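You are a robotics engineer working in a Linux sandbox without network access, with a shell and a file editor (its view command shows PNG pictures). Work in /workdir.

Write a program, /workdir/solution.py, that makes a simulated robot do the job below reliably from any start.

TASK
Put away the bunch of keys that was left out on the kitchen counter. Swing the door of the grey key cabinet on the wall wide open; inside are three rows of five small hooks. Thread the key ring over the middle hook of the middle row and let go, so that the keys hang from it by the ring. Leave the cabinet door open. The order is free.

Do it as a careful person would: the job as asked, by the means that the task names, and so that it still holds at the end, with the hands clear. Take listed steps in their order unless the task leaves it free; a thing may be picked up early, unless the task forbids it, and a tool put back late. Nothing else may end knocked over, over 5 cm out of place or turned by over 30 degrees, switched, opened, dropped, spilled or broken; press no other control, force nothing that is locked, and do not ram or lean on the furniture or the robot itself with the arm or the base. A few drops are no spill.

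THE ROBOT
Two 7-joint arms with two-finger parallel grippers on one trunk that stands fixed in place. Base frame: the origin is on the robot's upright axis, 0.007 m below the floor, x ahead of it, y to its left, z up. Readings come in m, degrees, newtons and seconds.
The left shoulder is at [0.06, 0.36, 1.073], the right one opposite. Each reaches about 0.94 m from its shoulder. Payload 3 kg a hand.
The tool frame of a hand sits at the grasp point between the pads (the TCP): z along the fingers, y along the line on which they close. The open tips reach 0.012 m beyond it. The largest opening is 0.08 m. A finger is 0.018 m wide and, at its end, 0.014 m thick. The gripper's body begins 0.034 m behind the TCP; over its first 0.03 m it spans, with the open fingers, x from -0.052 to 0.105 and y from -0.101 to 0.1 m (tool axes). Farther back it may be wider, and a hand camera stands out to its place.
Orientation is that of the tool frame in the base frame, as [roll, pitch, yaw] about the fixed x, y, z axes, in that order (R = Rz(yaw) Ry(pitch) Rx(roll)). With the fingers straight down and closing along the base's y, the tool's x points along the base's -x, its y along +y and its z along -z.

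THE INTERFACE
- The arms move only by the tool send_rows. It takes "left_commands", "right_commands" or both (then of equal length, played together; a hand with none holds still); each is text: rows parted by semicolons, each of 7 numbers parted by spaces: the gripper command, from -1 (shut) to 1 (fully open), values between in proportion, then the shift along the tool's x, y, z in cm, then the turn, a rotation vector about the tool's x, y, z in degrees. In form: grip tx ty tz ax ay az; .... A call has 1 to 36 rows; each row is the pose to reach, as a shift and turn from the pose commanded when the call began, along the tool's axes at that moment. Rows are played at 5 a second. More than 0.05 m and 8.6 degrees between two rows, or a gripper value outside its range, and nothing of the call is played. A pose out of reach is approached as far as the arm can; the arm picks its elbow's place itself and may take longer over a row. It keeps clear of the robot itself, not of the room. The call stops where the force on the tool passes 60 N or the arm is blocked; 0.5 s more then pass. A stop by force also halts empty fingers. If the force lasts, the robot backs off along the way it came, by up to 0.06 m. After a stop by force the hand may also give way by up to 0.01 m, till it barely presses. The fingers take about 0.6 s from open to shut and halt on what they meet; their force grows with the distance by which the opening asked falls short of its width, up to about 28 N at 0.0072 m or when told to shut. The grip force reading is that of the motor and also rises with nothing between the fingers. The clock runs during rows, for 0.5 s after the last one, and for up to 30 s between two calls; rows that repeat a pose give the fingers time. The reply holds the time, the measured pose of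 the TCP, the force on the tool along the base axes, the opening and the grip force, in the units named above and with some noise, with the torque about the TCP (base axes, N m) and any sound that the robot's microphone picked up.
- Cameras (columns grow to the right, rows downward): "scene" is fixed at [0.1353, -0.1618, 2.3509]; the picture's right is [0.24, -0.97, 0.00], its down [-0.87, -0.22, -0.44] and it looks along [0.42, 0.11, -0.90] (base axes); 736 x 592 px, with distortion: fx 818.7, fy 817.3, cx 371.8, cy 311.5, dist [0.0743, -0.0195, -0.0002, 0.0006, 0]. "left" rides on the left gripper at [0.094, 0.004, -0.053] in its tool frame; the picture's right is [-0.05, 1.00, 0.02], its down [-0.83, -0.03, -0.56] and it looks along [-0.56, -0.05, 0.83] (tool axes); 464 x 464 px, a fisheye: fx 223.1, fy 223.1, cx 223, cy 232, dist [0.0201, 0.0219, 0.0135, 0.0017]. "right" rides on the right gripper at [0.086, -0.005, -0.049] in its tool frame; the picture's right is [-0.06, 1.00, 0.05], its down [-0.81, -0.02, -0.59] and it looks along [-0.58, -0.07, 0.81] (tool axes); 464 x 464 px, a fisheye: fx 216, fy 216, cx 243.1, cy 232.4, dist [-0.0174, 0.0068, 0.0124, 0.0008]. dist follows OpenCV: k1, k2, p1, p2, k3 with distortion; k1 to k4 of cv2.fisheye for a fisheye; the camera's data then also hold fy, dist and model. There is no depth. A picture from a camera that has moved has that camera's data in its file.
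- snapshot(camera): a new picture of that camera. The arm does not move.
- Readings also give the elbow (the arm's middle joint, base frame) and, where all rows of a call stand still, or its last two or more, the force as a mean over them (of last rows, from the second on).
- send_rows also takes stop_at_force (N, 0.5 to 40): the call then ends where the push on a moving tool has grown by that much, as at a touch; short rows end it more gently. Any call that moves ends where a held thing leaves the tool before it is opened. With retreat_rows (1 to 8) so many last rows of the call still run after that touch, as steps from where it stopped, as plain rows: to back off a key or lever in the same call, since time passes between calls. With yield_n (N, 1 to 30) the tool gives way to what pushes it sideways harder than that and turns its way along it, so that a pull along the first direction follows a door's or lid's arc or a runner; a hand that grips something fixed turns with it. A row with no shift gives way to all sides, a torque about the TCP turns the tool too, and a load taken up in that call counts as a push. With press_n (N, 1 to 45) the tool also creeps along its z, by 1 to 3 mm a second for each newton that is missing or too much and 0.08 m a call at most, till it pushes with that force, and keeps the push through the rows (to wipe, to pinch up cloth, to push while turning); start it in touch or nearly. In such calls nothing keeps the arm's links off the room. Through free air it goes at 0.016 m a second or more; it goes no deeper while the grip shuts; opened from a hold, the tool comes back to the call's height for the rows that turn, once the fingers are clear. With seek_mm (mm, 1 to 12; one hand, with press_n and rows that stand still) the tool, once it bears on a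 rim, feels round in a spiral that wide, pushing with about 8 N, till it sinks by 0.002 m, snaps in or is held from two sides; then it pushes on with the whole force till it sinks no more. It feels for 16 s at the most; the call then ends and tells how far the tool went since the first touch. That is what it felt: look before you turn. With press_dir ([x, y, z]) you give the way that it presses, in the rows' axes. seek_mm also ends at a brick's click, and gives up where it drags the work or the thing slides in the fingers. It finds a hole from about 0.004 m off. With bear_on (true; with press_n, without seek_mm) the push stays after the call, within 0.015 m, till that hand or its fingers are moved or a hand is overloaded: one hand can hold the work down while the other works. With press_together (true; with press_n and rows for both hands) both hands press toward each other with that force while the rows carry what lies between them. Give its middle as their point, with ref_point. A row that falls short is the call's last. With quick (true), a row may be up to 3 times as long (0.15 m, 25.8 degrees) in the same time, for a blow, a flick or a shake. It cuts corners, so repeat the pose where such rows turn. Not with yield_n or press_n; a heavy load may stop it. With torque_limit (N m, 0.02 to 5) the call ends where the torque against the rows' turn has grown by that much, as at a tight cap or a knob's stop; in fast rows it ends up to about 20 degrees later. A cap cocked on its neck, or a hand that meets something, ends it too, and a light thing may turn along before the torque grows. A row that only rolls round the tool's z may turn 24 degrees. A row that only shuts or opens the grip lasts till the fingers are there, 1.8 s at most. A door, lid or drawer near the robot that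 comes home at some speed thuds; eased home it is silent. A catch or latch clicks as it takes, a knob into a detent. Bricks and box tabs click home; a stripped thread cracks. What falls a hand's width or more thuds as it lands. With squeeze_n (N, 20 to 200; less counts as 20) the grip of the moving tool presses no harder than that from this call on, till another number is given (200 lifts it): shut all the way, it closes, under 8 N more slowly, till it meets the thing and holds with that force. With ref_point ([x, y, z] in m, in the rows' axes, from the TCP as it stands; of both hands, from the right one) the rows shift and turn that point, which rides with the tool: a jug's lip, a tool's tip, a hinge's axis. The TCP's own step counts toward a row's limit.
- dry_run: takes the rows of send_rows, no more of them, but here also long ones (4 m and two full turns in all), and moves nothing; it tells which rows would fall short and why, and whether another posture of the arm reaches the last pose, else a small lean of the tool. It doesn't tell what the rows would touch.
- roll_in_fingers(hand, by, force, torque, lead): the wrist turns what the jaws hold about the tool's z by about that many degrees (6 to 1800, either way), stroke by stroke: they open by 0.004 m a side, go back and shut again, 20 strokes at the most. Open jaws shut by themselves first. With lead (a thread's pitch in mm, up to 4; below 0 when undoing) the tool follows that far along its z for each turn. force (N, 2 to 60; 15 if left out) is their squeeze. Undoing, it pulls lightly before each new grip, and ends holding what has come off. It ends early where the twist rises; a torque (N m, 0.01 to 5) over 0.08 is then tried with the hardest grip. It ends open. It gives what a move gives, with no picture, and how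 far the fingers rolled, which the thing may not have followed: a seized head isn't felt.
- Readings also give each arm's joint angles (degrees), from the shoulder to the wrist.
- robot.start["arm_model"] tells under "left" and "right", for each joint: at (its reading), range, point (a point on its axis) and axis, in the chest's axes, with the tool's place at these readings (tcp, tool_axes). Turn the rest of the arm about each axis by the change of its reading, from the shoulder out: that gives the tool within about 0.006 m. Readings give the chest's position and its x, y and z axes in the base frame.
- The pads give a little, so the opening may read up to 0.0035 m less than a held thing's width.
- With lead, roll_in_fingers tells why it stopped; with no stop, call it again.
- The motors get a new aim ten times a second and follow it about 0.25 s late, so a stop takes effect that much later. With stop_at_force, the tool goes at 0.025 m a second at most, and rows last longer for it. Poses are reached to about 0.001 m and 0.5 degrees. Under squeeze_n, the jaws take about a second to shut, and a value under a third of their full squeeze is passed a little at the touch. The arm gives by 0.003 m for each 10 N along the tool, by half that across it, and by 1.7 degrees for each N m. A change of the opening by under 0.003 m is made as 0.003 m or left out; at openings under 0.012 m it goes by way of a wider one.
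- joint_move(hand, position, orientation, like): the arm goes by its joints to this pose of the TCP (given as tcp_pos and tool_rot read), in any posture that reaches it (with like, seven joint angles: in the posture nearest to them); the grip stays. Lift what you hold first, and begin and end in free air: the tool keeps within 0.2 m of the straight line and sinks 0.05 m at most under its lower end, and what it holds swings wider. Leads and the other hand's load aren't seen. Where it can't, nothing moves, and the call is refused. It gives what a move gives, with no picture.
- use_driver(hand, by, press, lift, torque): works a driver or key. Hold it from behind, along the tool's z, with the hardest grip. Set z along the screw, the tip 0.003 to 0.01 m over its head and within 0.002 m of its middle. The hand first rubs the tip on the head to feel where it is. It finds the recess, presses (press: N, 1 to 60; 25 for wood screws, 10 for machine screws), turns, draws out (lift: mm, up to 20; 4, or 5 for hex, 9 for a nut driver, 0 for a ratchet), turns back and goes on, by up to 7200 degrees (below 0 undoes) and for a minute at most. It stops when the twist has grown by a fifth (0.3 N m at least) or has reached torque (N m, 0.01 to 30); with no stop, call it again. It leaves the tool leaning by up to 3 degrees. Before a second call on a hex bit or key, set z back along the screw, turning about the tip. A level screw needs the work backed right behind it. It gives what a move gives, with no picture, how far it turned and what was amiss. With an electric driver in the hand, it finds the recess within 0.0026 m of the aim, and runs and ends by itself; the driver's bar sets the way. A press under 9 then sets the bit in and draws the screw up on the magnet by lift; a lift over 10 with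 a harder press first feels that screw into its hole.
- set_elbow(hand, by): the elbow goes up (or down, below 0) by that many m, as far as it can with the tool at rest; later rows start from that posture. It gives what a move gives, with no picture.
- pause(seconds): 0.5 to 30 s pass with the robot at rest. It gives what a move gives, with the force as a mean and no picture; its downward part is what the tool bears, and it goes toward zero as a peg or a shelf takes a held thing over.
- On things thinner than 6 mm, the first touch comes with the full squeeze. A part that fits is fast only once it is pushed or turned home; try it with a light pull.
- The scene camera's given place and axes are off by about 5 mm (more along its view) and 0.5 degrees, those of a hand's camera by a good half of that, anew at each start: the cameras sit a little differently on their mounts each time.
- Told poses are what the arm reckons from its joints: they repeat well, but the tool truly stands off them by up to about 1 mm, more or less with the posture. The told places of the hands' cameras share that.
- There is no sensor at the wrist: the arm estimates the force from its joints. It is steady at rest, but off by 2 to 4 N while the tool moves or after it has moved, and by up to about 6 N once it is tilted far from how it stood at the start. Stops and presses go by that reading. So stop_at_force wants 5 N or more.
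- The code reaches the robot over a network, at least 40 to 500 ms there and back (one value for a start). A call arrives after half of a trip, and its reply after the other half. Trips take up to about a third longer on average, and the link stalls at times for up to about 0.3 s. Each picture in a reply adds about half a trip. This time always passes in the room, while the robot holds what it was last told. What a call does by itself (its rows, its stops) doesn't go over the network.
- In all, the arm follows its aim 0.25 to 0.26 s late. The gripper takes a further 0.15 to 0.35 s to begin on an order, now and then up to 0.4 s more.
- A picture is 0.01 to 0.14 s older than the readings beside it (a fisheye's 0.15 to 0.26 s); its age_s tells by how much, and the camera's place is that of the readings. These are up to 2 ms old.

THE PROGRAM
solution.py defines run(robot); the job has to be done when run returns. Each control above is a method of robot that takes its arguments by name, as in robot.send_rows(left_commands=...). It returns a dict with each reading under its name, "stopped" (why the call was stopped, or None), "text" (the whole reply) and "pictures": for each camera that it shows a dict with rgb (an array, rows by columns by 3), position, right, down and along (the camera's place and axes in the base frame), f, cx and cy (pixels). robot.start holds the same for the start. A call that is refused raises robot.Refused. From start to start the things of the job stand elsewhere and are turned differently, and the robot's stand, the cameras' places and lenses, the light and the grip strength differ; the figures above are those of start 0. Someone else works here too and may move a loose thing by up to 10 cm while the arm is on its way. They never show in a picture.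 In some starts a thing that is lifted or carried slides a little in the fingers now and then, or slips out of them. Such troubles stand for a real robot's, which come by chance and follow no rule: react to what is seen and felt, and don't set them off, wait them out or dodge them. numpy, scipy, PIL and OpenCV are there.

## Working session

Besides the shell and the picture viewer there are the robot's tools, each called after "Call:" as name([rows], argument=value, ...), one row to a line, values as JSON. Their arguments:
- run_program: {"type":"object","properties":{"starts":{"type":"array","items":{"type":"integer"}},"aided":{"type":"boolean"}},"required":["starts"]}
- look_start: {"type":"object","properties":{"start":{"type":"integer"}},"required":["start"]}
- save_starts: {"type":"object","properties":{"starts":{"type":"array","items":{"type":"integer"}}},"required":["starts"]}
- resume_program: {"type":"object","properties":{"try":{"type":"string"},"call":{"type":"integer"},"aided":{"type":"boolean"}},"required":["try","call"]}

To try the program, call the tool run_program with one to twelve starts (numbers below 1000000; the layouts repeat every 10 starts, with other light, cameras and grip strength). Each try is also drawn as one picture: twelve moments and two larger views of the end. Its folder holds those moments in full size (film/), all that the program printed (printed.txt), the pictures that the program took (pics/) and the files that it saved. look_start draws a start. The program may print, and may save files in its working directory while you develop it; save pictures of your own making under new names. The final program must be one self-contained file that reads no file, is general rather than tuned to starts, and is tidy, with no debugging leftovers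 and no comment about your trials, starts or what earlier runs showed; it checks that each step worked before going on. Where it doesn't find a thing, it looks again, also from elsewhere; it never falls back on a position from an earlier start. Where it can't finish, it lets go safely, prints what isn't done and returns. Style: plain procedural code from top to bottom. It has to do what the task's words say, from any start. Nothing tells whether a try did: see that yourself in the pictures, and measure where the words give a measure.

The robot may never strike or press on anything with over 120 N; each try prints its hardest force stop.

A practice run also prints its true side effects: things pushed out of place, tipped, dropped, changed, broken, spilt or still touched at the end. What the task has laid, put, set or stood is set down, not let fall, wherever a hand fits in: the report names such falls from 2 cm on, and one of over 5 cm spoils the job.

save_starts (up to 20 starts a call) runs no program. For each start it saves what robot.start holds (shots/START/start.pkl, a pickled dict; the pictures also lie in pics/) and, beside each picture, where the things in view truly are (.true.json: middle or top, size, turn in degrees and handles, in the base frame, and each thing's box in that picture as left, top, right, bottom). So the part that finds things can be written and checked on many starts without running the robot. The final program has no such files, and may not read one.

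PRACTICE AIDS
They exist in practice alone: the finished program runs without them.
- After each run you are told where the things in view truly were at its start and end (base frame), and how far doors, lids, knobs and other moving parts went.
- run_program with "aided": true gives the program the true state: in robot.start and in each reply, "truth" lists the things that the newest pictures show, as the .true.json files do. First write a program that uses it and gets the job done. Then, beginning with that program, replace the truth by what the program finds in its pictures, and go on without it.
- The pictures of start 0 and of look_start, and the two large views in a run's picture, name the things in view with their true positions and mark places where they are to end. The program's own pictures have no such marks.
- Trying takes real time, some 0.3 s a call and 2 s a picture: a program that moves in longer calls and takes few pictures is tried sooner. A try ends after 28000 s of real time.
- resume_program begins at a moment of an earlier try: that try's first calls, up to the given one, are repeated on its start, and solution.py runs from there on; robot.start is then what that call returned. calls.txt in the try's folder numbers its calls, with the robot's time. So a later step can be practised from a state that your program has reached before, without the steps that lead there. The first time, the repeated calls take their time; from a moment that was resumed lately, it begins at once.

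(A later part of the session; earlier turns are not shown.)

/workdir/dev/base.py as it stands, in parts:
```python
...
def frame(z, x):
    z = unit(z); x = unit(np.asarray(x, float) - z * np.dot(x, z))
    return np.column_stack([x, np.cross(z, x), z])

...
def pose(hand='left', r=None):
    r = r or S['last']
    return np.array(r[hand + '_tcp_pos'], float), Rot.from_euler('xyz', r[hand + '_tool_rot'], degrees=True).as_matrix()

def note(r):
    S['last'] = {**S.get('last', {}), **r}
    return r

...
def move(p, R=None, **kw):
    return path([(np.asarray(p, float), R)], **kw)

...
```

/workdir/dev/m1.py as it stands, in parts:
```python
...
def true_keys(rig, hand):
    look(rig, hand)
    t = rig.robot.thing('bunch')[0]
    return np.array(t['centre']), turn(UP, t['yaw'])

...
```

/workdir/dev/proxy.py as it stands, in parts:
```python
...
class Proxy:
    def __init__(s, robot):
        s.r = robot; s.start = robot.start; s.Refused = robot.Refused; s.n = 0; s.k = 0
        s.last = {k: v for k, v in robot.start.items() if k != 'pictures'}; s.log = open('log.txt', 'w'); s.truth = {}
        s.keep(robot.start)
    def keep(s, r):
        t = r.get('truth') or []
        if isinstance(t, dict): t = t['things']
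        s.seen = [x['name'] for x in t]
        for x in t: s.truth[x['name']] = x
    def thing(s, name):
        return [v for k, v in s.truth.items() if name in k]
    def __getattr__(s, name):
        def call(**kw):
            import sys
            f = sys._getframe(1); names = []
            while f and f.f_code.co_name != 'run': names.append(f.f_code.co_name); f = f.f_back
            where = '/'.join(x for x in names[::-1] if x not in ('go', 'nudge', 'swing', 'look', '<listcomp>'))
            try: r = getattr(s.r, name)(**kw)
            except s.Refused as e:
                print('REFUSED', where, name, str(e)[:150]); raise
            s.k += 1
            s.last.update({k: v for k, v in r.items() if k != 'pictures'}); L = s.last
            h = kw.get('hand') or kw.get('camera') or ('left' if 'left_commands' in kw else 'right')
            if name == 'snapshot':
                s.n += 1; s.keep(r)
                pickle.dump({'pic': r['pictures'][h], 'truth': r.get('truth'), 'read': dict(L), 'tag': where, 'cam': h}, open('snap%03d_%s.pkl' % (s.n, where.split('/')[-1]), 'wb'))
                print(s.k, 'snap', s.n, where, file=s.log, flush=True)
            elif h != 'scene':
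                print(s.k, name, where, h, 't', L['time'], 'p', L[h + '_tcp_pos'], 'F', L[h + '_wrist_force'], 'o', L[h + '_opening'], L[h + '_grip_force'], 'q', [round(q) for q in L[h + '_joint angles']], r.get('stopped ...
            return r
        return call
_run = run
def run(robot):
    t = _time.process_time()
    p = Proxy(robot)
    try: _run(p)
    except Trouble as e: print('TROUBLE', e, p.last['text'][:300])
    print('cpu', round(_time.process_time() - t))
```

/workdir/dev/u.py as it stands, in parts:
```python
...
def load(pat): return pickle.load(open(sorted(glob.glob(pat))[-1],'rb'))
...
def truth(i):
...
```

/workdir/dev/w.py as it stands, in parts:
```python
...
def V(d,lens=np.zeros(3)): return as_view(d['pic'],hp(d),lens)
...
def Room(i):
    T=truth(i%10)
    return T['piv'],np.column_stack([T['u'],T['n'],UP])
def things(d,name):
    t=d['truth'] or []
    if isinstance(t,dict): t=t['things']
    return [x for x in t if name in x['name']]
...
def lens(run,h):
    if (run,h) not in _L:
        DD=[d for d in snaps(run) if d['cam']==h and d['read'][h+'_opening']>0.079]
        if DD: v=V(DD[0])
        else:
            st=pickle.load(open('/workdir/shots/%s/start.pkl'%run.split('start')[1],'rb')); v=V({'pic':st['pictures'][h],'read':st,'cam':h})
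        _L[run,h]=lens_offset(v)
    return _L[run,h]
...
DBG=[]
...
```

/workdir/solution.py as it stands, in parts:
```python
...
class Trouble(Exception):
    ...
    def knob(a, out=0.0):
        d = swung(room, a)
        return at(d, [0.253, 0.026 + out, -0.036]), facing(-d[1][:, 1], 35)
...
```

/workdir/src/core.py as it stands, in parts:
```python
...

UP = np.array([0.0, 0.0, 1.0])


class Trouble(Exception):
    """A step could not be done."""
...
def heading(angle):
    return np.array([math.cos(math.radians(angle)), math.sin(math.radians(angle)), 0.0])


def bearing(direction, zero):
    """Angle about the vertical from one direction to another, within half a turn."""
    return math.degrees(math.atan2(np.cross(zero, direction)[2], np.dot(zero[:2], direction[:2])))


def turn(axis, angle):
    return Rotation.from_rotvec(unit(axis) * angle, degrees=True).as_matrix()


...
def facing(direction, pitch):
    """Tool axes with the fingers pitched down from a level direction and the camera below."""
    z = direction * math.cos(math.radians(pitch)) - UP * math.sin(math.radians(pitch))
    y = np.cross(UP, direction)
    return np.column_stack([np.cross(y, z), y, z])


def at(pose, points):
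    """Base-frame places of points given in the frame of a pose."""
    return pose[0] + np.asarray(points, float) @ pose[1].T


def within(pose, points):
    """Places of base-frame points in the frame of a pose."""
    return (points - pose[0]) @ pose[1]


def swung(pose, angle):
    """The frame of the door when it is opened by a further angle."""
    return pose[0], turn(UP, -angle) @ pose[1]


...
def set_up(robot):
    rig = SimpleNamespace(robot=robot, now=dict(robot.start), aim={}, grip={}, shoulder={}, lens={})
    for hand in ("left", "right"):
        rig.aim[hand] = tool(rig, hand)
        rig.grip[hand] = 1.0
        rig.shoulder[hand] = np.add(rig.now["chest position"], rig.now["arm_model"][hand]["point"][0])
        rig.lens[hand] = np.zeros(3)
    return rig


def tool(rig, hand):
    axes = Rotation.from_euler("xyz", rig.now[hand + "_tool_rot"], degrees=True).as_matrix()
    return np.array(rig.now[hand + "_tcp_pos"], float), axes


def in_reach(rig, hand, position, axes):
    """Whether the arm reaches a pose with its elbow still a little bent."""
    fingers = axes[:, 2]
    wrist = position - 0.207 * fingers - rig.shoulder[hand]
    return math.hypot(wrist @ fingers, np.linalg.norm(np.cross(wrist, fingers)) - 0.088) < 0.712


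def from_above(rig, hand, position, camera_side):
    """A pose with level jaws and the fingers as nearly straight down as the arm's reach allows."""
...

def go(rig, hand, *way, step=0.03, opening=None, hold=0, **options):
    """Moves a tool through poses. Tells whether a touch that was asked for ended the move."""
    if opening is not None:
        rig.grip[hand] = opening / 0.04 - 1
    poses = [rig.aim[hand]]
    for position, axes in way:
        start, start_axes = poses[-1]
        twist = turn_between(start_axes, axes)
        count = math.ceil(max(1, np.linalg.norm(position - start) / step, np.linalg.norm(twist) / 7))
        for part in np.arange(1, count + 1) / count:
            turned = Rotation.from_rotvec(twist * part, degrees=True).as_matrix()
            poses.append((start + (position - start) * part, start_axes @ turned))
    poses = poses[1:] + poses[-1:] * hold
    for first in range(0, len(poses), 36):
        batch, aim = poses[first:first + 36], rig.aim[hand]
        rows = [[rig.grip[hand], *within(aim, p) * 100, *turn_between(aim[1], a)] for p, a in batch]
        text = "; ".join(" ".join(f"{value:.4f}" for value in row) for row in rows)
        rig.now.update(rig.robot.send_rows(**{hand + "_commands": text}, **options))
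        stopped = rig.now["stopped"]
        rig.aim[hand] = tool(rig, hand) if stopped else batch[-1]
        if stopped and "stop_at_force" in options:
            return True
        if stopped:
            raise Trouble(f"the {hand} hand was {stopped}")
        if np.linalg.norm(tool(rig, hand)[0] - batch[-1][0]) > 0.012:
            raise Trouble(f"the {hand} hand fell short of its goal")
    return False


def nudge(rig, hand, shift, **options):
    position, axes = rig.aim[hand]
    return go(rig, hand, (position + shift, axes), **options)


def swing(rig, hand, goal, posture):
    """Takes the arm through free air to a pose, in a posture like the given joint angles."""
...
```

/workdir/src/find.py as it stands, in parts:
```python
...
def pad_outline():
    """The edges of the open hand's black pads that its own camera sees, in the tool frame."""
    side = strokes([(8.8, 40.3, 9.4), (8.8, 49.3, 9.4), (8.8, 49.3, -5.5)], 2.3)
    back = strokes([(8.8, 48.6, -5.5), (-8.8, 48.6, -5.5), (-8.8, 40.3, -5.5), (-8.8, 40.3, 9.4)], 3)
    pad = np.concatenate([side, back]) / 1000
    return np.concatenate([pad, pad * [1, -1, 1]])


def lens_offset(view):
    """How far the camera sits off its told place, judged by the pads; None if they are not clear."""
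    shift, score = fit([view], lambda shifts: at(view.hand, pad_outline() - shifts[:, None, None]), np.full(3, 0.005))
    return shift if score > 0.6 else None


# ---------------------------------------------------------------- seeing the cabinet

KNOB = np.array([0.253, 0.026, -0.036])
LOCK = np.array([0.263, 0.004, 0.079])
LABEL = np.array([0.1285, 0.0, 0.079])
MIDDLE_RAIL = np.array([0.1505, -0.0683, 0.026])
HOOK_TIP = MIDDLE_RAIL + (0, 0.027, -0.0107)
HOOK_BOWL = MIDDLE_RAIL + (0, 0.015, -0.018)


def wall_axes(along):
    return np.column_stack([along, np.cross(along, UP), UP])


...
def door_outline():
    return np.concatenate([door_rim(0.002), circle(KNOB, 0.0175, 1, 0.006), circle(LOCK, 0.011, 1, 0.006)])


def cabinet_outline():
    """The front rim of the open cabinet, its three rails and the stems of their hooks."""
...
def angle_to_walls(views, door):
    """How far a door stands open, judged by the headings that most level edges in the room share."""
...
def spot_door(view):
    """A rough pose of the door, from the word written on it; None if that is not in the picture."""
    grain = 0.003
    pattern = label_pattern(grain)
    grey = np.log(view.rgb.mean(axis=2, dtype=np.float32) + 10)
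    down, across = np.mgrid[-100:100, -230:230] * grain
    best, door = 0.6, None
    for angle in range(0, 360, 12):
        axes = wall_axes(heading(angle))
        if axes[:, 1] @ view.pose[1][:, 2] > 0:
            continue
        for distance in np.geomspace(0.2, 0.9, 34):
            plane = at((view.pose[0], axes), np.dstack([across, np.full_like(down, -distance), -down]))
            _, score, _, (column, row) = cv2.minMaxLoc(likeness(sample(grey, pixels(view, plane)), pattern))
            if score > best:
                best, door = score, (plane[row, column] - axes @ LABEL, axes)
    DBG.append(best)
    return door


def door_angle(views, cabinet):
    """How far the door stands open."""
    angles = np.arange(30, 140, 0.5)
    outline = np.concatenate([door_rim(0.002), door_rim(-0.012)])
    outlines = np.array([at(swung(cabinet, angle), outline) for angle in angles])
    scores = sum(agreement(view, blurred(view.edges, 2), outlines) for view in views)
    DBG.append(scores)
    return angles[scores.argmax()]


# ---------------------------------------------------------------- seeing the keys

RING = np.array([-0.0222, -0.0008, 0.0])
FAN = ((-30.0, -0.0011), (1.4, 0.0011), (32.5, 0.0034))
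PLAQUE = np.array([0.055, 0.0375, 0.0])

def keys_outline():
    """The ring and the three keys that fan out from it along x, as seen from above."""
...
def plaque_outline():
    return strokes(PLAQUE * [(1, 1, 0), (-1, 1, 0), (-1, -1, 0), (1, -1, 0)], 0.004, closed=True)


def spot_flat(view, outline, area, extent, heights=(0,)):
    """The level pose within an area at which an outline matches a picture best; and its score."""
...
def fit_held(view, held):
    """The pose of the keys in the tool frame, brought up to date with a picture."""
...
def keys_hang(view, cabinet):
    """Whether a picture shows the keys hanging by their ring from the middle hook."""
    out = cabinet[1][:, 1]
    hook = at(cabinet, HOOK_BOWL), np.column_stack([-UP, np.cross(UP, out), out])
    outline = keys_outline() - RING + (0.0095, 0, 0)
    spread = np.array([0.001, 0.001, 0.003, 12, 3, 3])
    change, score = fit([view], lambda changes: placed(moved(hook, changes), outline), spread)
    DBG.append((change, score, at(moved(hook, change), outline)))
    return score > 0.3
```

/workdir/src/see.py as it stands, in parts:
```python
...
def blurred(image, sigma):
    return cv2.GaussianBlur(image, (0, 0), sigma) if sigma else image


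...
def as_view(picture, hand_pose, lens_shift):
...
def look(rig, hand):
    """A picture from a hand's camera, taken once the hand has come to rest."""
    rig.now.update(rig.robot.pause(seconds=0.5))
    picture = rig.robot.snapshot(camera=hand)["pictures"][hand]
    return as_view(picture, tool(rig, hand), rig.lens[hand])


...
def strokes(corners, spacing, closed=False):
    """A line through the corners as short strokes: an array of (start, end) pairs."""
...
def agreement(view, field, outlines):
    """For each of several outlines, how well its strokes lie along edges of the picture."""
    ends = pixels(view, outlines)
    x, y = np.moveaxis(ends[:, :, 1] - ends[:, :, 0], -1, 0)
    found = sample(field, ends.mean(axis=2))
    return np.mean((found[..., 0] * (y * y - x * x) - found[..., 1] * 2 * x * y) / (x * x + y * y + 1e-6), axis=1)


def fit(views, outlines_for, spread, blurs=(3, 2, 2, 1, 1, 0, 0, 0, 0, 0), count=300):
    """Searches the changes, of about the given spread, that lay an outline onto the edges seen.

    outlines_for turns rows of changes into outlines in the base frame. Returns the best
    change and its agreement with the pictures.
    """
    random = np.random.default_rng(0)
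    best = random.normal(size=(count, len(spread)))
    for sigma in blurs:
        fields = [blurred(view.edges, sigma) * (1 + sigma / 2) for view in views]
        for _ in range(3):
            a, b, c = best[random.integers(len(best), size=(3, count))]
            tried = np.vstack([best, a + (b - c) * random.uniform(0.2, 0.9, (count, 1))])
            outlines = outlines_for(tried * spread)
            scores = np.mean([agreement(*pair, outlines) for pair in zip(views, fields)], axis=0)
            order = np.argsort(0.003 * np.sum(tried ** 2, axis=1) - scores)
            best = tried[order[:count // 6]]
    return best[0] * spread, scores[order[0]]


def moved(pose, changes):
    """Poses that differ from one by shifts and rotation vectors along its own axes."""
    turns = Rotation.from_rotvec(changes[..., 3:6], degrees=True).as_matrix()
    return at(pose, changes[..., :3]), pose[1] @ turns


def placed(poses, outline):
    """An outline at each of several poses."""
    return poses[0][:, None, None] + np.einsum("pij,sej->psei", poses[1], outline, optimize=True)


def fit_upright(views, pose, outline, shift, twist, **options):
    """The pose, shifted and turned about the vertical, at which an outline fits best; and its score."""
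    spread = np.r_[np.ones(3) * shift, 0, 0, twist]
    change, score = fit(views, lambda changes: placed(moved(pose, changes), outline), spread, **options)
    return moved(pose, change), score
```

View /workdir/v/t.png

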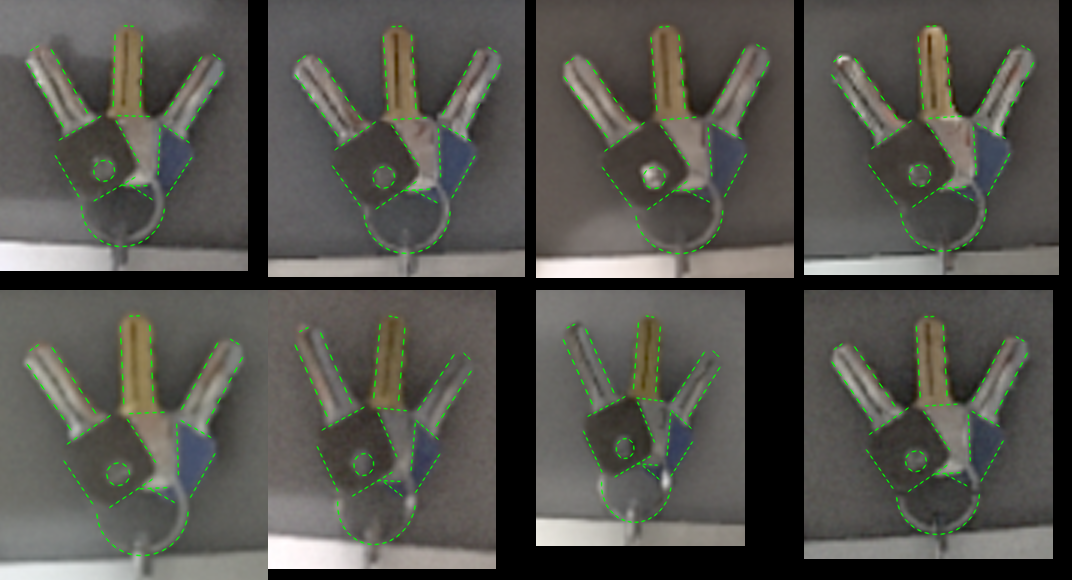

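```bash
cd /workdir && cat > /tmp/a.py <<'E'
exec(open('/workdir/dev/w.py').read())
print(truth(0)['door'])
for i in range(10):
    room=Room(i); u,n,_=room[1].T; T=truth(i); k=np.array(T['keys']['centre'])
    st=pickle.load(open(f'/workdir/shots/{i}/start.pkl','rb')); rig=set_up(SimpleNamespace(start=st))
    def L(h,p,c):
        try: return round(math.degrees(math.asin(-from_above(rig,h,p,turn(UP,c)@n)[1][2,0])))
        except Trouble: return None
    P=[t for r in glob.glob(f'/workdir/runs/0[12]*_start*{i}') for f in sorted(glob.glob(r+'/snap*true_keys.pkl'))[:1] for t in things(pickle.load(open(f,'rb')),'plaque')]
    print(i,'sh',within(room,rig.shoulder['left']).round(2),within(room,rig.shoulder['right']).round(2),[L('left',k+UP*0.01+(turn(UP,c)@n)*0.0245,c) for c in (-10,10,30,50,70,90,110)],'view',[L('left',k+UP*.07+u*.02,c) for c in (-10,10,50)],'R',[L('right',k+UP*.0025+u*.05+n*.01,c) for c in (75,90,105)],'plaque',sorted({round(bearing(heading(p['yaw']),n)+90)%180 for p in P}))
E
python /tmp/a.py
```

```text
{'name': 'key cabinet door', 'centre': [0.709, -0.146, 1.307], 'handles': [[0.603, -0.162, 1.271]], 'moves': 'turns', 'axis': [0.0, 0.0, -1.0], 'pivot': [0.841, -0.075, 1.307], 'now': 18.2, 'shut_open': [0.0, 105.0], 'box': [-54, 239, 150, 467]}
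0 sh [ 0.26  0.86 -0.23] [ 0.76  0.34 -0.23] [0, 0, 0, 0, 0, 0, 0] view [0, 0, 0] R [6, 6, 6] plaque []
1 sh [ 0.25  0.81 -0.23] [ 0.75  0.3  -0.23] [0, 0, 0, 0, 0, 0, 0] view [0, 0, 0] R [5, 5, 5] plaque [92]
2 sh [ 0.29  0.79 -0.23] [ 0.81  0.3  -0.23] [0, 0, 0, 0, 0, 0, 0] view [0, 0, 0] R [25, 25, 26] plaque [79]
3 sh [ 0.21  0.81 -0.22] [ 0.77  0.36 -0.22] [0, 0, 0, 0, 0, 0, 0] view [0, 0, 0] R [10, 10, 11] plaque [70]
4 sh [ 0.24  0.89 -0.23] [ 0.69  0.33 -0.23] [0, 0, 0, 0, 0, 0, 0] view [0, 0, 0] R [0, 0, 0] plaque [102, 103]
5 sh [ 0.3   0.8  -0.23] [ 0.78  0.26 -0.23] [0, 0, 0, 0, 0, 0, 0] view [0, 0, 0] R [17, 16, 16] plaque []
6 sh [ 0.27  0.8  -0.22] [ 0.75  0.26 -0.22] [0, 0, 0, 0, 0, 0, 0] view [0, 0, 0] R [9, 9, 9] plaque [93]
7 sh [ 0.19  0.83 -0.23] [ 0.71  0.34 -0.23] [0, 0, 0, 0, 0, 0, 0] view [0, 0, 0] R [0, 0, 0] plaque [97, 98]
8 sh [ 0.19  0.61 -0.24] [ 0.91  0.58 -0.24] [0, 0, 0, 0, 0, 0, 0] view [0, 0, 0] R [None, None, None] plaque [100, 101]
9 sh [ 0.28  0.87 -0.23] [ 0.76  0.33 -0.23] [0, 0, 0, 0, 0, 1, 27] view [5, 4, 4] R [9, 10, 10] plaque [73]
```

```bash
cd /workdir && cat > src/task.py <<'E'
# ---------------------------------------------------------------- working the door

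AJAR = 50


def before(frame, place, pitch, yaw=0):
    """A tool pose at a place in the cabinet's or the door's frame, facing that thing when yaw is 0."""
    return at(frame, place), facing(turn(UP, yaw) @ -frame[1][:, 1], pitch)


def locate_door(rig, viewpoints):
    for viewpoint in viewpoints:
        go(rig, "left", viewpoint)
        view = look(rig, "left")
        door = spot_door(view)
        if door is not None:
            door, score = fit_upright([view], door, door_outline(), 0.018, 7, blurs=(6, 5, 4, 3, 2, 1, 1, 0, 0, 0))
            note('door', door, score)
            if score > 0.45:
                return door
    raise Trouble("the door of the key cabinet was not found")


def find_cabinet(rig):
    """The cabinet's frame and the door's."""
    overview = [as_view(rig.robot.start["pictures"][hand], tool(rig, hand), rig.lens[hand]) for hand in HANDS]
    viewpoints = [(np.array(place), facing(heading(direction), 30)) for place, direction in
                  (((0.38, 0.2, 1.38), -15), ((0.36, 0.14, 1.46), -40), ((0.34, 0.28, 1.44), 10))]
    tune_camera(rig, "right", overview[1], (np.array([0.22, -0.36, 1.45]), facing(heading(0), 90)))
    tune_camera(rig, "left", overview[0], viewpoints[0])
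    door = locate_door(rig, viewpoints)
    return swung(door, -angle_to_walls(overview, door)), door


def pull_ajar(rig, cabinet, door):
    """Opens the door halfway by its knob. Returns the cabinet's frame as seen from close by."""
    stand_off = np.array([0.19, 0.17, 0.04])
    swing(rig, "left", before(door, stand_off, 35), [40, 10, 0, 90, 0, 30, -45])
    for squeeze in (30, 200, 200):
        views = []
        for place in (stand_off, KNOB + (0, 0.04, 0)):
            go(rig, "left", before(door, place, 35), opening=0.08)
            views.append(look(rig, "left"))
            door, score = fit_upright(views, door, door_outline(), 0.007, 2)
            note('door', door, score)
        go(rig, "left", before(door, KNOB, 35), stop_at_force=8)
        go(rig, "left", opening=0, hold=6, squeeze_n=squeeze)
        arc = np.linspace(0, AJAR + bearing(door[1][:, 0], cabinet[1][:, 0]), 20)
        pulled = (holds(rig, "left")
                  and not go(rig, "left", *[before(swung(door, angle), KNOB, 35) for angle in arc], may_stop=True)
                  and holds(rig, "left"))
        go(rig, "left", opening=0.08, hold=3)
        out = np.cross(UP, rig.aim["left"][1][:, 1])
        nudge(rig, "left", out * 0.06)
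        if pulled:
            go(rig, "left", before(cabinet, (0.08, 0.36, 0.03), 40))
            return door[0], cabinet[1]
        door = door[0], wall_axes(np.cross(UP, out))
        door = locate_door(rig, [before(door, stand_off + shift, 35) for shift in ((0, 0, 0.04), (-0.05, 0.08, 0.08))])
    raise Trouble("the door could not be pulled open")


def push_wide_open(rig, cabinet):
    """Pushes the door on from inside with the side of the left hand. Tells whether it is seen wide open."""
    sweep = [before(cabinet, 0.26 * heading(angle) + (0.108, -0.06, -0.06), 45) for angle in np.linspace(45, 98, 30)]
    for place in ((0.2, 0.25, 0.03), (0.18, 0.2, 0.0)):
        go(rig, "left", before(cabinet, (0.33, 0.29, -0.06), 45), before(cabinet, (0.33, 0.13, -0.06), 45))
        go(rig, "left", *sweep, may_stop=True)
        go(rig, "left", before(cabinet, place, 45, 20))
        if door_angle(look(rig, "left"), cabinet) > 90:
            return True
    return False


# ---------------------------------------------------------------- fetching the keys

LOWEST_KEY, TOP_KEY = FAN[0][0], FAN[-1][0]
GRIP_REACH = 0.0242
OVERHANG = 0.0135
PINCH_OPENING = 0.056


def blade_grip(keys, key):
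    """Where the jaws take an outer key's blade together with the middle one's tip; and that blade's direction."""
    place = heading(key) * GRIP_REACH - heading(key + 90) * math.copysign(0.003, key)
    return at(keys, place), keys[1] @ heading(key)


def glide(rig, cabinet, position, yaw, **options):
    """Moves the left hand over the counter, fingers down, turning its camera to a yaw from the wall's normal."""
    out = cabinet[1][:, 1]
    start, axes = rig.aim["left"]
    way = zip(np.linspace(start, position, 3), np.linspace(bearing(axes[:, 0], out), yaw, 3))
    return go(rig, "left", *[from_above(rig, "left", p, turn(UP, a) @ out) for p, a in way][1:], **options)


def measure_keys(rig, cabinet, guess):
    """The keys, the top plaque and two close views of them; None if they are not where guessed."""
    views = []
    for yaw in sorted((-10, 50), key=lambda yaw: abs(yaw - bearing(rig.aim["left"][1][:, 0], cabinet[1][:, 1]))):
        glide(rig, cabinet, guess[0] + cabinet[1] @ (0.02, 0, 0.07), yaw, opening=PINCH_OPENING)
        views.insert(int(yaw > 0), look(rig, "left"))
    keys, _ = spot_flat(views[0], keys_outline(), guess, (0.05, 0.05), np.linspace(-0.025, 0.025, 9))
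    keys, score = fit_upright(views, keys, keys_outline(), 0.005, 3)
    note('keys', keys, score)
    plaque, _ = spot_flat(views[0], plaque_outline(), keys, (0.12, 0.12), (-KEYS_HEIGHT, 0.008, 0.02))
    plaque, plaque_score = fit_upright(views, plaque, plaque_outline(), 0.003, 2)
    note('plaque', plaque, plaque_score)
    return (keys, plaque, views) if score > 0.3 and plaque_score > 0.35 else None


def find_keys(rig, cabinet):
    """Looks for the keys on the counter, from one place after another, and measures them."""
    counter = at(cabinet, (-0.13, 0.25, -0.375)), cabinet[1][:, [1, 0, 2]]
    for place, yaw in (((-0.05, 0.32, -0.15), 0), ((-0.06, 0.22, -0.23), 30), ((-0.04, 0.38, -0.2), 60)) * 2:
        glide(rig, cabinet, at(cabinet, place), yaw)
        guess, score = spot_flat(look(rig, "left"), keys_outline(), counter, (0.25, 0.11), (-0.02, 0, 0.02))
        note('keys', guess, score)
        found = score > 0.26 and measure_keys(rig, cabinet, guess)
        if found:
            return found
    raise Trouble("the keys were not found on the counter")


def look_again(rig, hand, keys, views):
    """The keys' pose refined by one more picture; None if they no longer lie there."""
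    views.append(look(rig, hand))
    keys, score = fit_upright(views, keys, keys_outline(), 0.002, 1.5)
    note('keys', keys, score)
    return keys if score > 0.25 else None


def shift_keys(rig, cabinet, keys, views, key, goal):
    """Pinches the keys with the left fingertips and lays them down at a pose close by."""
    front = cabinet[1][:, 0]
    place, blade = blade_grip(keys, key)
    yaw = bearing(blade, front) + (90 if bearing(blade, front) < 45 else -90)
    glide(rig, cabinet, place + UP * 0.05 + front * 0.015, yaw)
    blocked = glide(rig, cabinet, place + UP * 0.022, yaw, stop_at_force=8)
    keys = None if blocked else look_again(rig, "left", keys, views)
    if keys is None:
        return
    place, _ = blade_grip(keys, key)
    axes = rig.aim["left"][1]
    go(rig, "left", (place + UP * 0.02, axes), (place + UP * 0.002, axes), step=0.002, stop_at_force=5)
    go(rig, "left", opening=0, hold=5, squeeze_n=20)
    note('pinch', keys, 0)
    if holds(rig, "left"):
        grasp = within(keys, rig.aim["left"][0])
        shift, twist = goal[0] - keys[0], bearing(goal[1][:, 0], keys[1][:, 0])
        rise = UP * (0.0025 + (shift[2] if shift[2] > 0.008 else 0))
        way = []
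        for part in np.linspace(0, 1, 7):
            carried = keys[0] + shift * (part, part, 0) + rise, turn(UP, twist * part) @ keys[1]
            way.append(from_above(rig, "left", at(carried, grasp), turn(UP, yaw + twist * part) @ cabinet[1][:, 1]))
        go(rig, "left", *way, (way[-1][0] - UP * 0.0015, way[-1][1]), step=0.006, hold=1, stop_at_force=15)
    go(rig, "left", opening=PINCH_OPENING, hold=3)
    nudge(rig, "left", UP * 0.03, step=0.02)


def lay_over_edge(rig, cabinet, overhang):
    """Lays the keys so that the lowest one's blade juts out over the plaques' front edge. Returns their pose."""
    front, along, _ = cabinet[1].T
    found = None
    for _ in range(8):
        keys, plaque, views = found or find_keys(rig, cabinet)
        side = max(map(heading, range(0, 360, 90)), key=lambda side: plaque[1] @ side @ front)
        out, edge = plaque[1] @ side, at(plaque, side * PLAQUE + UP * KEYS_HEIGHT)
        place, blade = blade_grip(keys, LOWEST_KEY)
        note('over', ((place - edge) @ out, bearing(blade, out)), 0)
        if (place - edge) @ out > overhang - 0.003 + 0.035 * abs(np.cross(blade, out)[2]):
            return keys
        if -120 < bearing(blade_grip(keys, TOP_KEY)[1], front) < -20:
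            key, goal = TOP_KEY, (at(plaque, UP * KEYS_HEIGHT) + (front + along) * 0.008, flat_axes(front, -TOP_KEY))
        else:
            axes = flat_axes(out, -LOWEST_KEY)
            key, goal = LOWEST_KEY, (edge + out * (overhang - GRIP_REACH) + np.cross(out, UP) * 0.012, axes)
        shift_keys(rig, cabinet, keys, views, key, goal)
        found = measure_keys(rig, cabinet, goal)
    raise Trouble("the keys could not be laid ready for a firm grip")


def take_keys(rig, hand, keys):
    """Grips the overhanging blades and lifts the keys. Returns their pose in the tool frame, or None."""
    place, blade = blade_grip(keys, LOWEST_KEY)
    views = []
    for offset in (UP * 0.07 - blade * 0.04, UP * 0.028):
        go(rig, hand, from_above(rig, hand, place + offset, blade), opening=PINCH_OPENING)
        keys = look_again(rig, hand, keys, views)
        if keys is None:
            return None
        place, blade = blade_grip(keys, LOWEST_KEY)
    above, axes = from_above(rig, hand, place + UP * 0.022, blade)
    go(rig, hand, (above, axes), (place + UP * 0.0025, axes), step=0.003, stop_at_force=5)
    if rig.aim[hand][0][2] < place[2] + 0.005:
        go(rig, hand, opening=0, hold=7, squeeze_n=30)
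    note('grip', keys, 0)
    held = within(rig.aim[hand], keys[0]), axes.T @ keys[1]
    firm = 0.033 < rig.now[hand + "_opening"] < 0.038
    if not firm:
        go(rig, hand, opening=PINCH_OPENING, hold=3)
    nudge(rig, hand, UP * 0.03, step=0.015, may_stop=True)
    return held if firm else None


def fetch_keys(rig, cabinet, hand):
    """Gets the keys into a hand, ring upward, clear of the door's swing. Returns their pose in the tool frame."""
    way_out = {"left": [((-0.07, 0.3, -0.27), 65, 27), ((0.05, 0.32, -0.08), 50, 0)],
               "right": [((0, 0.3, -0.25), 60, 90), ((0.3, 0.36, 0), 40, 90),
                         ((0.52, 0.2, 0.12), 30, 45), ((0.65, 0.06, 0.12), 30, 0)]}
    for attempt in range(4):
        swing(rig, "left", before(cabinet, (-0.05, 0.32, -0.15), 90), [10, 20, 0, 90, 0, 70, -30])
        keys = lay_over_edge(rig, cabinet, OVERHANG + 0.0015 * attempt)
        if hand == "right":
            glide(rig, cabinet, at(cabinet, (0, 0.35, -0.15)), 30)
            swing(rig, "left", before(cabinet, (0.15, 0.62, 0.15), 90), [30, -30, 0, 90, 0, 120, -45])
            go(rig, "right", before(cabinet, (0.42, 0.38, 0.08), 70, 90))
            swing(rig, "right", before(cabinet, (0.03, 0.36, -0.2), 75, 90), [60, 25, -25, 90, 15, 50, -10])
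        held = take_keys(rig, hand, keys)
        for place, pitch, yaw in way_out[hand]:
            go(rig, hand, before(cabinet, place, pitch, yaw), may_stop=True)
        if held is not None and holds(rig, hand):
            return held
    raise Trouble("the keys could not be picked up")


# ---------------------------------------------------------------- hanging the keys

EYE = RING - (0.0043, 0, 0)


def locate_hooks(rig, cabinet, hand):
    """The cabinet's frame, refined by pictures of its inside."""
    for shift in ((0, 0, 0), (0.02, 0.02, -0.02)):
        views = []
        for place in np.add([(0.2, 0.17, 0.03), (0.15, 0.04, 0.06), (0.2, 0.03, 0)], shift):
            go(rig, hand, before(cabinet, place, 30))
            views.append(look(rig, hand))
        refined, score = fit_upright(views, cabinet, cabinet_outline(), 0.005, 1.2)
        note('cabinet', refined, score)
        if score > 0.4:
            return refined
    raise Trouble("the hooks were not found")


def ring_at(cabinet, held, place):
    """The tool pose that brings the free part of the ring to a place in the cabinet, leaning toward the wall."""
    lean = math.degrees(math.asin(held[1][0, 2]))
    position, axes = before(cabinet, place, 30 - np.clip(lean, 0, 5))
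    return position - axes @ at(held, EYE), axes


def hang_keys(rig, cabinet, hand, held):
    """Threads the ring over the middle hook, lets go once a tug shows that it has caught, and looks."""
    for correction in (0, 0.003, -0.003, 0):
        cabinet = locate_hooks(rig, cabinet, hand)
        out = cabinet[1][:, 1]
        path = np.array([HOOK_TIP + (0, 0.02, 0.006), HOOK_TIP, HOOK_BOWL + (0, 0.004, 0), HOOK_BOWL]) + UP * correction
        go(rig, hand, ring_at(cabinet, held, path[0]), step=0.015)
        if not holds(rig, hand):
            raise Trouble("the keys slipped out of the hand")
        held = fit_held(look(rig, hand), held)
        note('held', held, 0)
        way = [ring_at(cabinet, held, place) for place in path]
        go(rig, hand, *way, step=0.003, stop_at_force=6)
        if (rig.aim[hand][0] - way[-1][0]) @ out < 0.005 and (
                nudge(rig, hand, out * 0.004 - UP * 0.018, step=0.001, stop_at_force=5)
                or nudge(rig, hand, out * 0.03, step=0.002, stop_at_force=5)):
            break
        go(rig, hand, way[0], step=0.003, stop_at_force=10)
    else:
        raise Trouble("the ring did not go over the hook")
    go(rig, hand, opening=0.07, hold=6)
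    nudge(rig, hand, out * 0.04, step=0.005)
    seen = []
    for place in ((0.17, 0.06, 0.02), (0.22, 0.2, 0.03)):
        go(rig, hand, before(cabinet, place, 30))
        seen.append(keys_hang(look(rig, hand), cabinet))
    if not any(seen):
        raise Trouble("the keys are not seen on the hook")


# ---------------------------------------------------------------- the job

def let_go(rig, cabinet, hand):
    """Sets keys that are still held down on the counter, beyond the door's swing, and opens the hand."""
    if not holds(rig, hand):
        return
    yaw = 30 if hand == "left" else 90
    way = [before(cabinet, (0.0, 0.39, -0.25), 70, yaw), before(cabinet, (-0.085, 0.39, -0.34), 80, yaw)]
    if within(cabinet, rig.aim[hand][0])[0] > 0.1:
        way.insert(0, before(cabinet, (0.3, 0.3, 0), 45, yaw / 2))
    if go(rig, hand, *way, stop_at_force=15):
        raise Trouble("the way back to the counter is blocked")
    nudge(rig, hand, -UP * 0.06, step=0.002, stop_at_force=6)
    go(rig, hand, opening=PINCH_OPENING, hold=4)
    nudge(rig, hand, UP * 0.08)


def run(robot):
    rig = set_up(robot)
    door_open = keys_hung = False
    cabinet, hand = None, "left"
    try:
        cabinet, door = find_cabinet(rig)
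        if in_reach(rig, "left", *before(cabinet, (0.15, -0.05, -0.03), 30)):
            cabinet = pull_ajar(rig, cabinet, door)
            held = fetch_keys(rig, cabinet, hand)
        else:
            hand = "right"
            held = fetch_keys(rig, cabinet, hand)
            cabinet = pull_ajar(rig, cabinet, door)
        door_open = push_wide_open(rig, cabinet)
        if hand == "right":
            go(rig, "left", before(cabinet, (0.2, 0.42, 0.1), 55))
            swing(rig, "left", (np.array([0.22, 0.45, 1.45]), facing(heading(0), 90)), [-20, -30, 0, 90, 0, 120, -45])
            go(rig, "right", before(cabinet, (0.4, 0.1, 0.08), 30))
        hang_keys(rig, cabinet, hand, held)
        keys_hung = True
    except (Trouble, robot.Refused) as trouble:
        print(f"Stopping: {trouble}.")
        try:
            let_go(rig, cabinet, hand)
        except (Trouble, robot.Refused) as hindrance:
            print(f"The keys could not be set down: {hindrance}.")
    if not door_open:
        print("Not done: the cabinet door is not seen wide open.")
    if not keys_hung:
        print("Not done: the keys do not hang on the middle hook.")
E
python - <<'E'
s=open('/workdir/src/core.py').read()
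s=s.replace('UP = np.array([0.0, 0.0, 1.0])\n','UP = np.array([0.0, 0.0, 1.0])\nHANDS = ("left", "right")\n').replace('for hand in ("left", "right"):','for hand in HANDS:')
s=s.replace('''def at(pose''','''def flat_axes(direction, angle):
    """Level axes whose x is turned by an angle from a direction."""
    x = turn(UP, angle) @ direction
    return np.column_stack([x, np.cross(UP, x), UP])


def at(pose''')
s=s.replace('''def in_reach(''','''def holds(rig, hand):
    """Whether the jaws are shut on something as wide as the knob or the fanned blades."""
    return rig.grip[hand] < 0 and rig.now[hand + "_opening"] > 0.015


def in_reach(''')
s=s.replace('''hold=0, **options):
    """Moves a tool through poses. Tells whether a touch that was asked for ended the move."""''','''hold=0, may_stop=False, **options):
    """Moves a tool through poses. Tells whether it was stopped, where a stop is allowed for."""''')
a=s.index('        stopped = rig.now["stopped"]'); b=s.index('    return False')
s=s[:a]+'''        stopped = rig.now["stopped"]
        shortfall = np.linalg.norm(tool(rig, hand)[0] - batch[-1][0])
        rig.aim[hand] = tool(rig, hand) if stopped or shortfall > 0.012 else batch[-1]
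        if stopped and (may_stop or "stop_at_force" in options):
            return True
        if stopped:
            raise Trouble(f"the {hand} hand was {stopped}")
        if shortfall > 0.04:
            raise Trouble(f"the {hand} hand fell short of its goal")
'''+s[b:]
open('/workdir/src/core.py','w').write(s)
s=open('/workdir/src/see.py').read()
s=s.replace('''    picture = rig.robot.snapshot(camera=hand)["pictures"][hand]
    return as_view(picture, tool(rig, hand), rig.lens[hand])''','''    rig.aim[hand] = tool(rig, hand)
    return as_view(rig.robot.snapshot(camera=hand)["pictures"][hand], rig.aim[hand], rig.lens[hand])''')
s=s.replace('''    change and its agreement with the pictures.''','''    change and its agreement with the picture that bears it out least.''')
s=s.replace('''            scores = np.mean([agreement(*pair, outlines) for pair in zip(views, fields)], axis=0)
            order = np.argsort(0.003 * np.sum(tried ** 2, axis=1) - scores)''','''            scores = np.array([agreement(*pair, outlines) for pair in zip(views, fields)])
            order = np.argsort(0.003 * np.sum(tried ** 2, axis=1) - scores.mean(axis=0))''').replace("scores[order[0]]","scores[:, order[0]].min()")
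open('/workdir/src/see.py','w').write(s)
s=open('/workdir/src/find.py').read()
a=s.index('def lens_offset'); b=s.index('# ---------------------------------------------------------------- seeing the cabinet')
s=s[:a]+'''def lens_offset(view):
    """How far a camera sits off its told place, judged by the pads; and how clearly they are seen."""
    return fit([view], lambda shifts: at(view.hand, pad_outline() - shifts[:, None, None]), np.full(3, 0.005))


def tune_camera(rig, hand, view, next_pose):
    """Corrects a camera's place by a picture, or by one from the hand's next pose if that is unclear."""
    shift, score = lens_offset(view)
    go(rig, hand, next_pose)
    if score < 0.6:
        shift, score = lens_offset(look(rig, hand))
    note('lens', shift, score)
    if score > 0.4:
        rig.lens[hand] = shift


'''+s[b:]
a=s.index('def door_angle'); b=s.index('# ---------------------------------------------------------------- seeing the keys')
s=s[:a]+'''def door_angle(view, cabinet):
    """How far the door stands open, judged by its lower edge and its free edge as seen from inside."""
    angles = np.arange(30, 130)
    outline = strokes([(0.02, -0.016, -0.177), (0.297, -0.016, -0.177), (0.297, -0.016, -0.05)], 0.008)
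    scores = agreement(view, blurred(view.edges, 2), np.array([at(swung(cabinet, a), outline) for a in angles]))
    note('angle', (angles[scores.argmax()], scores[:55].max()), scores.max())
    return angles[scores.argmax()]


'''+s[b:]
s=s.replace("    DBG.append(best)\n","").replace("    change, score = fit([view], lambda changes: placed(moved(hook","    _, score = fit([view], lambda changes: placed(moved(hook").replace("    DBG.append((change, score, at(moved(hook, change), outline)))\n","    note('hang', 0, score)\n")
s=s.replace("PLAQUE = np","KEYS_HEIGHT = 0.0035\nPLAQUE = np")
open('/workdir/src/find.py','w').write(s)
s=open('/workdir/dev/w.py').read().replace("_L[run,h]=lens_offset(v)","_L[run,h]=lens_offset(v)[0]").replace("DBG=[]","DBG=[]\ndef note(*a): DBG.append(a)").replace("        if DD: v=V(DD[0])\n        else:\n            st=pickle.load(open('/workdir/shots/%s/start.pkl'%run.split('start')[1],'rb'))","        sp=glob.glob(f'/workdir/runs/{run}/start.pkl')\n        if DD and not sp: v=V(DD[0])\n        else:\n            st=pickle.load(open(sp[0] if sp else '/workdir/shots/%s/start.pkl'%run.split('start')[1],'rb'))")
open('/workdir/dev/w.py','w').write(s)
s=open('/workdir/dev/proxy.py').read()
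s=s.replace("        s.keep(robot.start)\n","        s.keep(robot.start); pickle.dump(dict(robot.start), open('start.pkl', 'wb'))\n")
s=s.replace("_run = run\n",'''def note(what, x, score):
    import sys
    P = _P[0]; f = sys._getframe(1); msg = ''
    mm = lambda v: str(np.round(np.asarray(v) * 1000, 1).tolist()).replace(' ', '')
    k = P.thing('bunch'); d = P.thing('cabinet door'); q = P.thing('plaque')
    hand = f.f_locals.get('hand', 'left'); T = tool(SimpleNamespace(now=P.last), hand)
    pickle.dump((P.n, what, x, score), P.notes); P.notes.flush()
    if what == 'lens': msg = mm(x)
    if what in ('over', 'angle'): msg = '%.4f %.2f' % x
    if what in ('pinch', 'grip'): msg = 'o %.4f dz %.1f' % (P.last[hand + '_opening'], (T[0][2] - x[0][2]) * 1000)
    if what == 'held': msg = mm(x[0]) + str(Rotation.from_matrix(x[1]).as_euler('xyz', degrees=True).round()) + ' o %.4f' % P.last[hand + '_opening'] + (' err ' + mm(x[0] - within(T, np.array(k[0]['centre']))) if k else '')
    if what == 'keys' and k: msg = mm(x[0] - k[0]['centre']) + ' %.0f' % bearing(x[1][:, 0], heading(k[0]['yaw'])) + (' TILT %s' % k[0]['tilt'] if k[0].get('tilt') else '')
    if what == 'plaque' and q:
        q = max(q, key=lambda t: t['centre'][2]); msg = mm(x[0] - q['centre'] - UP * 0.004) + ' %.0f' % ((bearing(x[1][:, 0], heading(q['yaw'])) + 90) % 180 - 90)
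    if what == 'door' and d: msg = mm(x[0] - d[0]['pivot']) + mm(at(x, KNOB) - d[0]['handles'][0])
    if what == 'cabinet' and d: msg = mm(x[0] - d[0]['pivot'])
    print('#', what, '%.2f' % score, msg, file=P.log, flush=True)
_P = []
_run = run
''').replace("    p = Proxy(robot)\n","    p = Proxy(robot); _P[:] = [p]; p.notes = open('notes.pkl', 'wb')\n")
s=s.replace("            elif h != 'scene':","            elif name != 'pause':")
open('/workdir/dev/proxy.py','w').write(s)
E
cat > dev/mk <<'E'
#!/bin/bash
cd /workdir
if [ "$1" = final ]; then cat src/core.py src/see.py src/find.py src/task.py | grep -v "^ *note(" > solution.py
else cat src/core.py src/see.py src/find.py src/task.py $@ dev/proxy.py > solution.py; fi
python -c "import ast;ast.parse(open('solution.py').read())"; wc -l solution.py
E
cat > dev/nt <<'E'
#!/bin/bash
for r in /workdir/runs/$1*; do echo "== $(basename $r)"; grep '^#' $r/log.txt | grep -E "${2:-.}" | cut -c3- | tr '\n' '|'; echo; done
E
chmod +x dev/mk dev/nt; dev/mk
```

```text
860 solution.py
```

Call:
run_program(starts=[2,4], aided=true)

```text
start 2: the program ran to its end; ended at 152 s after 81 calls; force stops 0; side effects: none; picture: runs/024_start2/film.png
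truly, at the start (base frame, m): key cabinet door middle [0.714, -0.059, 1.301], turned to 14.3 degrees (shut 0.0, open 105.0); bunch of keys middle [0.737, 0.274, 0.938], turned -38.0 degrees; middle third key hook top [0.775, -0.119, 1.31], turned -133.0 degrees
truly, at the end (base frame, m): key cabinet door middle [0.743, 0.145, 1.301], turned to 101.2 degrees (shut 0.0, open 105.0); bunch of keys middle [0.776, -0.121, 1.278], turned 109.0 degrees; middle third key hook top [0.775, -0.119, 1.31], turned -133.0 degrees
truly, parts that move: key cabinet door turns from 0 (shut) to 105 (open) degrees: 14.3 at the start, 14.2 to 101.2 on the way, 101.2 at the end; microwave door turns from 0 (shut) to 100 (open) degrees: 0 at the start, 0 to 0 on the way, 0 at the end; microwave time dial turns from 0 (shut) to 330 (open) degrees: -0 at the start, -0 to -0 on the way, -0 at the end; microwave stop button slides from 0 (shut) to 2 (open) mm: -0 at the start, -0 to -0 on the way, -0 at the end; coffee machine switch turns from -7 (shut) to 7 (open) degrees: -7 at the start, -7 to -7 on the way, -7 at the end; microwave start button slides from 0 (shut) to 2 (open) mm: -0 at the start, -0 to -0 on the way, -0 at the end; microwave turntable turns from 0 (shut) to 90 (open) degrees: 0 at the start, 0 to 0 on the way, 0 at the end; right counter cupboard door turns from 0 (shut) to 94 (open) degrees: 0 at the start, 0 to 0 on the way, 0 at the end
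cpu 18

start 4: the program ran to its end; ended at 300 s after 135 calls; force stops 0; side effects: none; picture: runs/024_start4/film.png
truly, at the start (base frame, m): key cabinet door middle [0.696, -0.281, 1.306], turned to 0.0 degrees (shut 0.0, open 105.0); bunch of keys middle [0.724, 0.113, 0.944], turned 124.0 degrees; middle third key hook top [0.727, -0.318, 1.315], turned -141.0 degrees
truly, at the end (base frame, m): key cabinet door middle [0.696, -0.281, 1.306], turned to 0.0 degrees (shut 0.0, open 105.0); bunch of keys middle [0.673, 0.129, 0.944], turned -103.0 degrees; blank pine plaque middle [0.697, 0.138, 0.936], turned -52.0 degrees; blank pine plaque middle [0.721, 0.114, 0.928], turned -38.0 degrees; blank pine plaque middle [0.72, 0.114, 0.92], turned 141.0 degrees; microwave door middle [0.843, 0.17, 1.067], turned to 0.0 degrees (shut 0.0, open 100.0); microwave stop button middle [0.969, -0.014, 0.966], slid to -0.0 (shut 0.0, open 0.002); microwave time dial middle [0.975, -0.037, 1.073], turned to -0.0 degrees (shut 0.0, open 330.0); microwave turntable middle [0.989, 0.276, 0.965], turned to 0.0 degrees (shut 0.0, open 90.0); teaspoon middle [0.527, 0.434, 0.923], turned 132.0 degrees; microwave start button middle [0.996, -0.049, 0.966], slid to -0.0 (shut 0.0, open 0.002); coffee jug middle [0.754, 0.526, 1.022], turned -141.0 degrees
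truly, parts that move: key cabinet door turns from 0 (shut) to 105 (open) degrees: 0 at the start, 0 to 0 on the way, 0 at the end; microwave door turns from 0 (shut) to 100 (open) degrees: 0 at the start, 0 to 0 on the way, 0 at the end; microwave time dial turns from 0 (shut) to 330 (open) degrees: -0 at the start, -0 to -0 on the way, -0 at the end; microwave stop button slides from 0 (shut) to 2 (open) mm: -0 at the start, -0 to -0 on the way, -0 at the end; coffee machine switch turns from -7 (shut) to 7 (open) degrees: -7 at the start, -7 to -7 on the way, -7 at the end; microwave start button slides from 0 (shut) to 2 (open) mm: -0 at the start, -0 to -0 on the way, -0 at the end; microwave turntable turns from 0 (shut) to 90 (open) degrees: 0 at the start, 0 to 0 on the way, 0 at the end; right counter cupboard door turns from 0 (shut) to 94 (open) degrees: 0 at the start, 0 to 0 on the way, 0 at the end
Stopping: the keys could not be laid ready for a firm grip.
Not done: the cabinet door is not seen wide open.
Not done: the keys do not hang on the middle hook.
cpu 40
```

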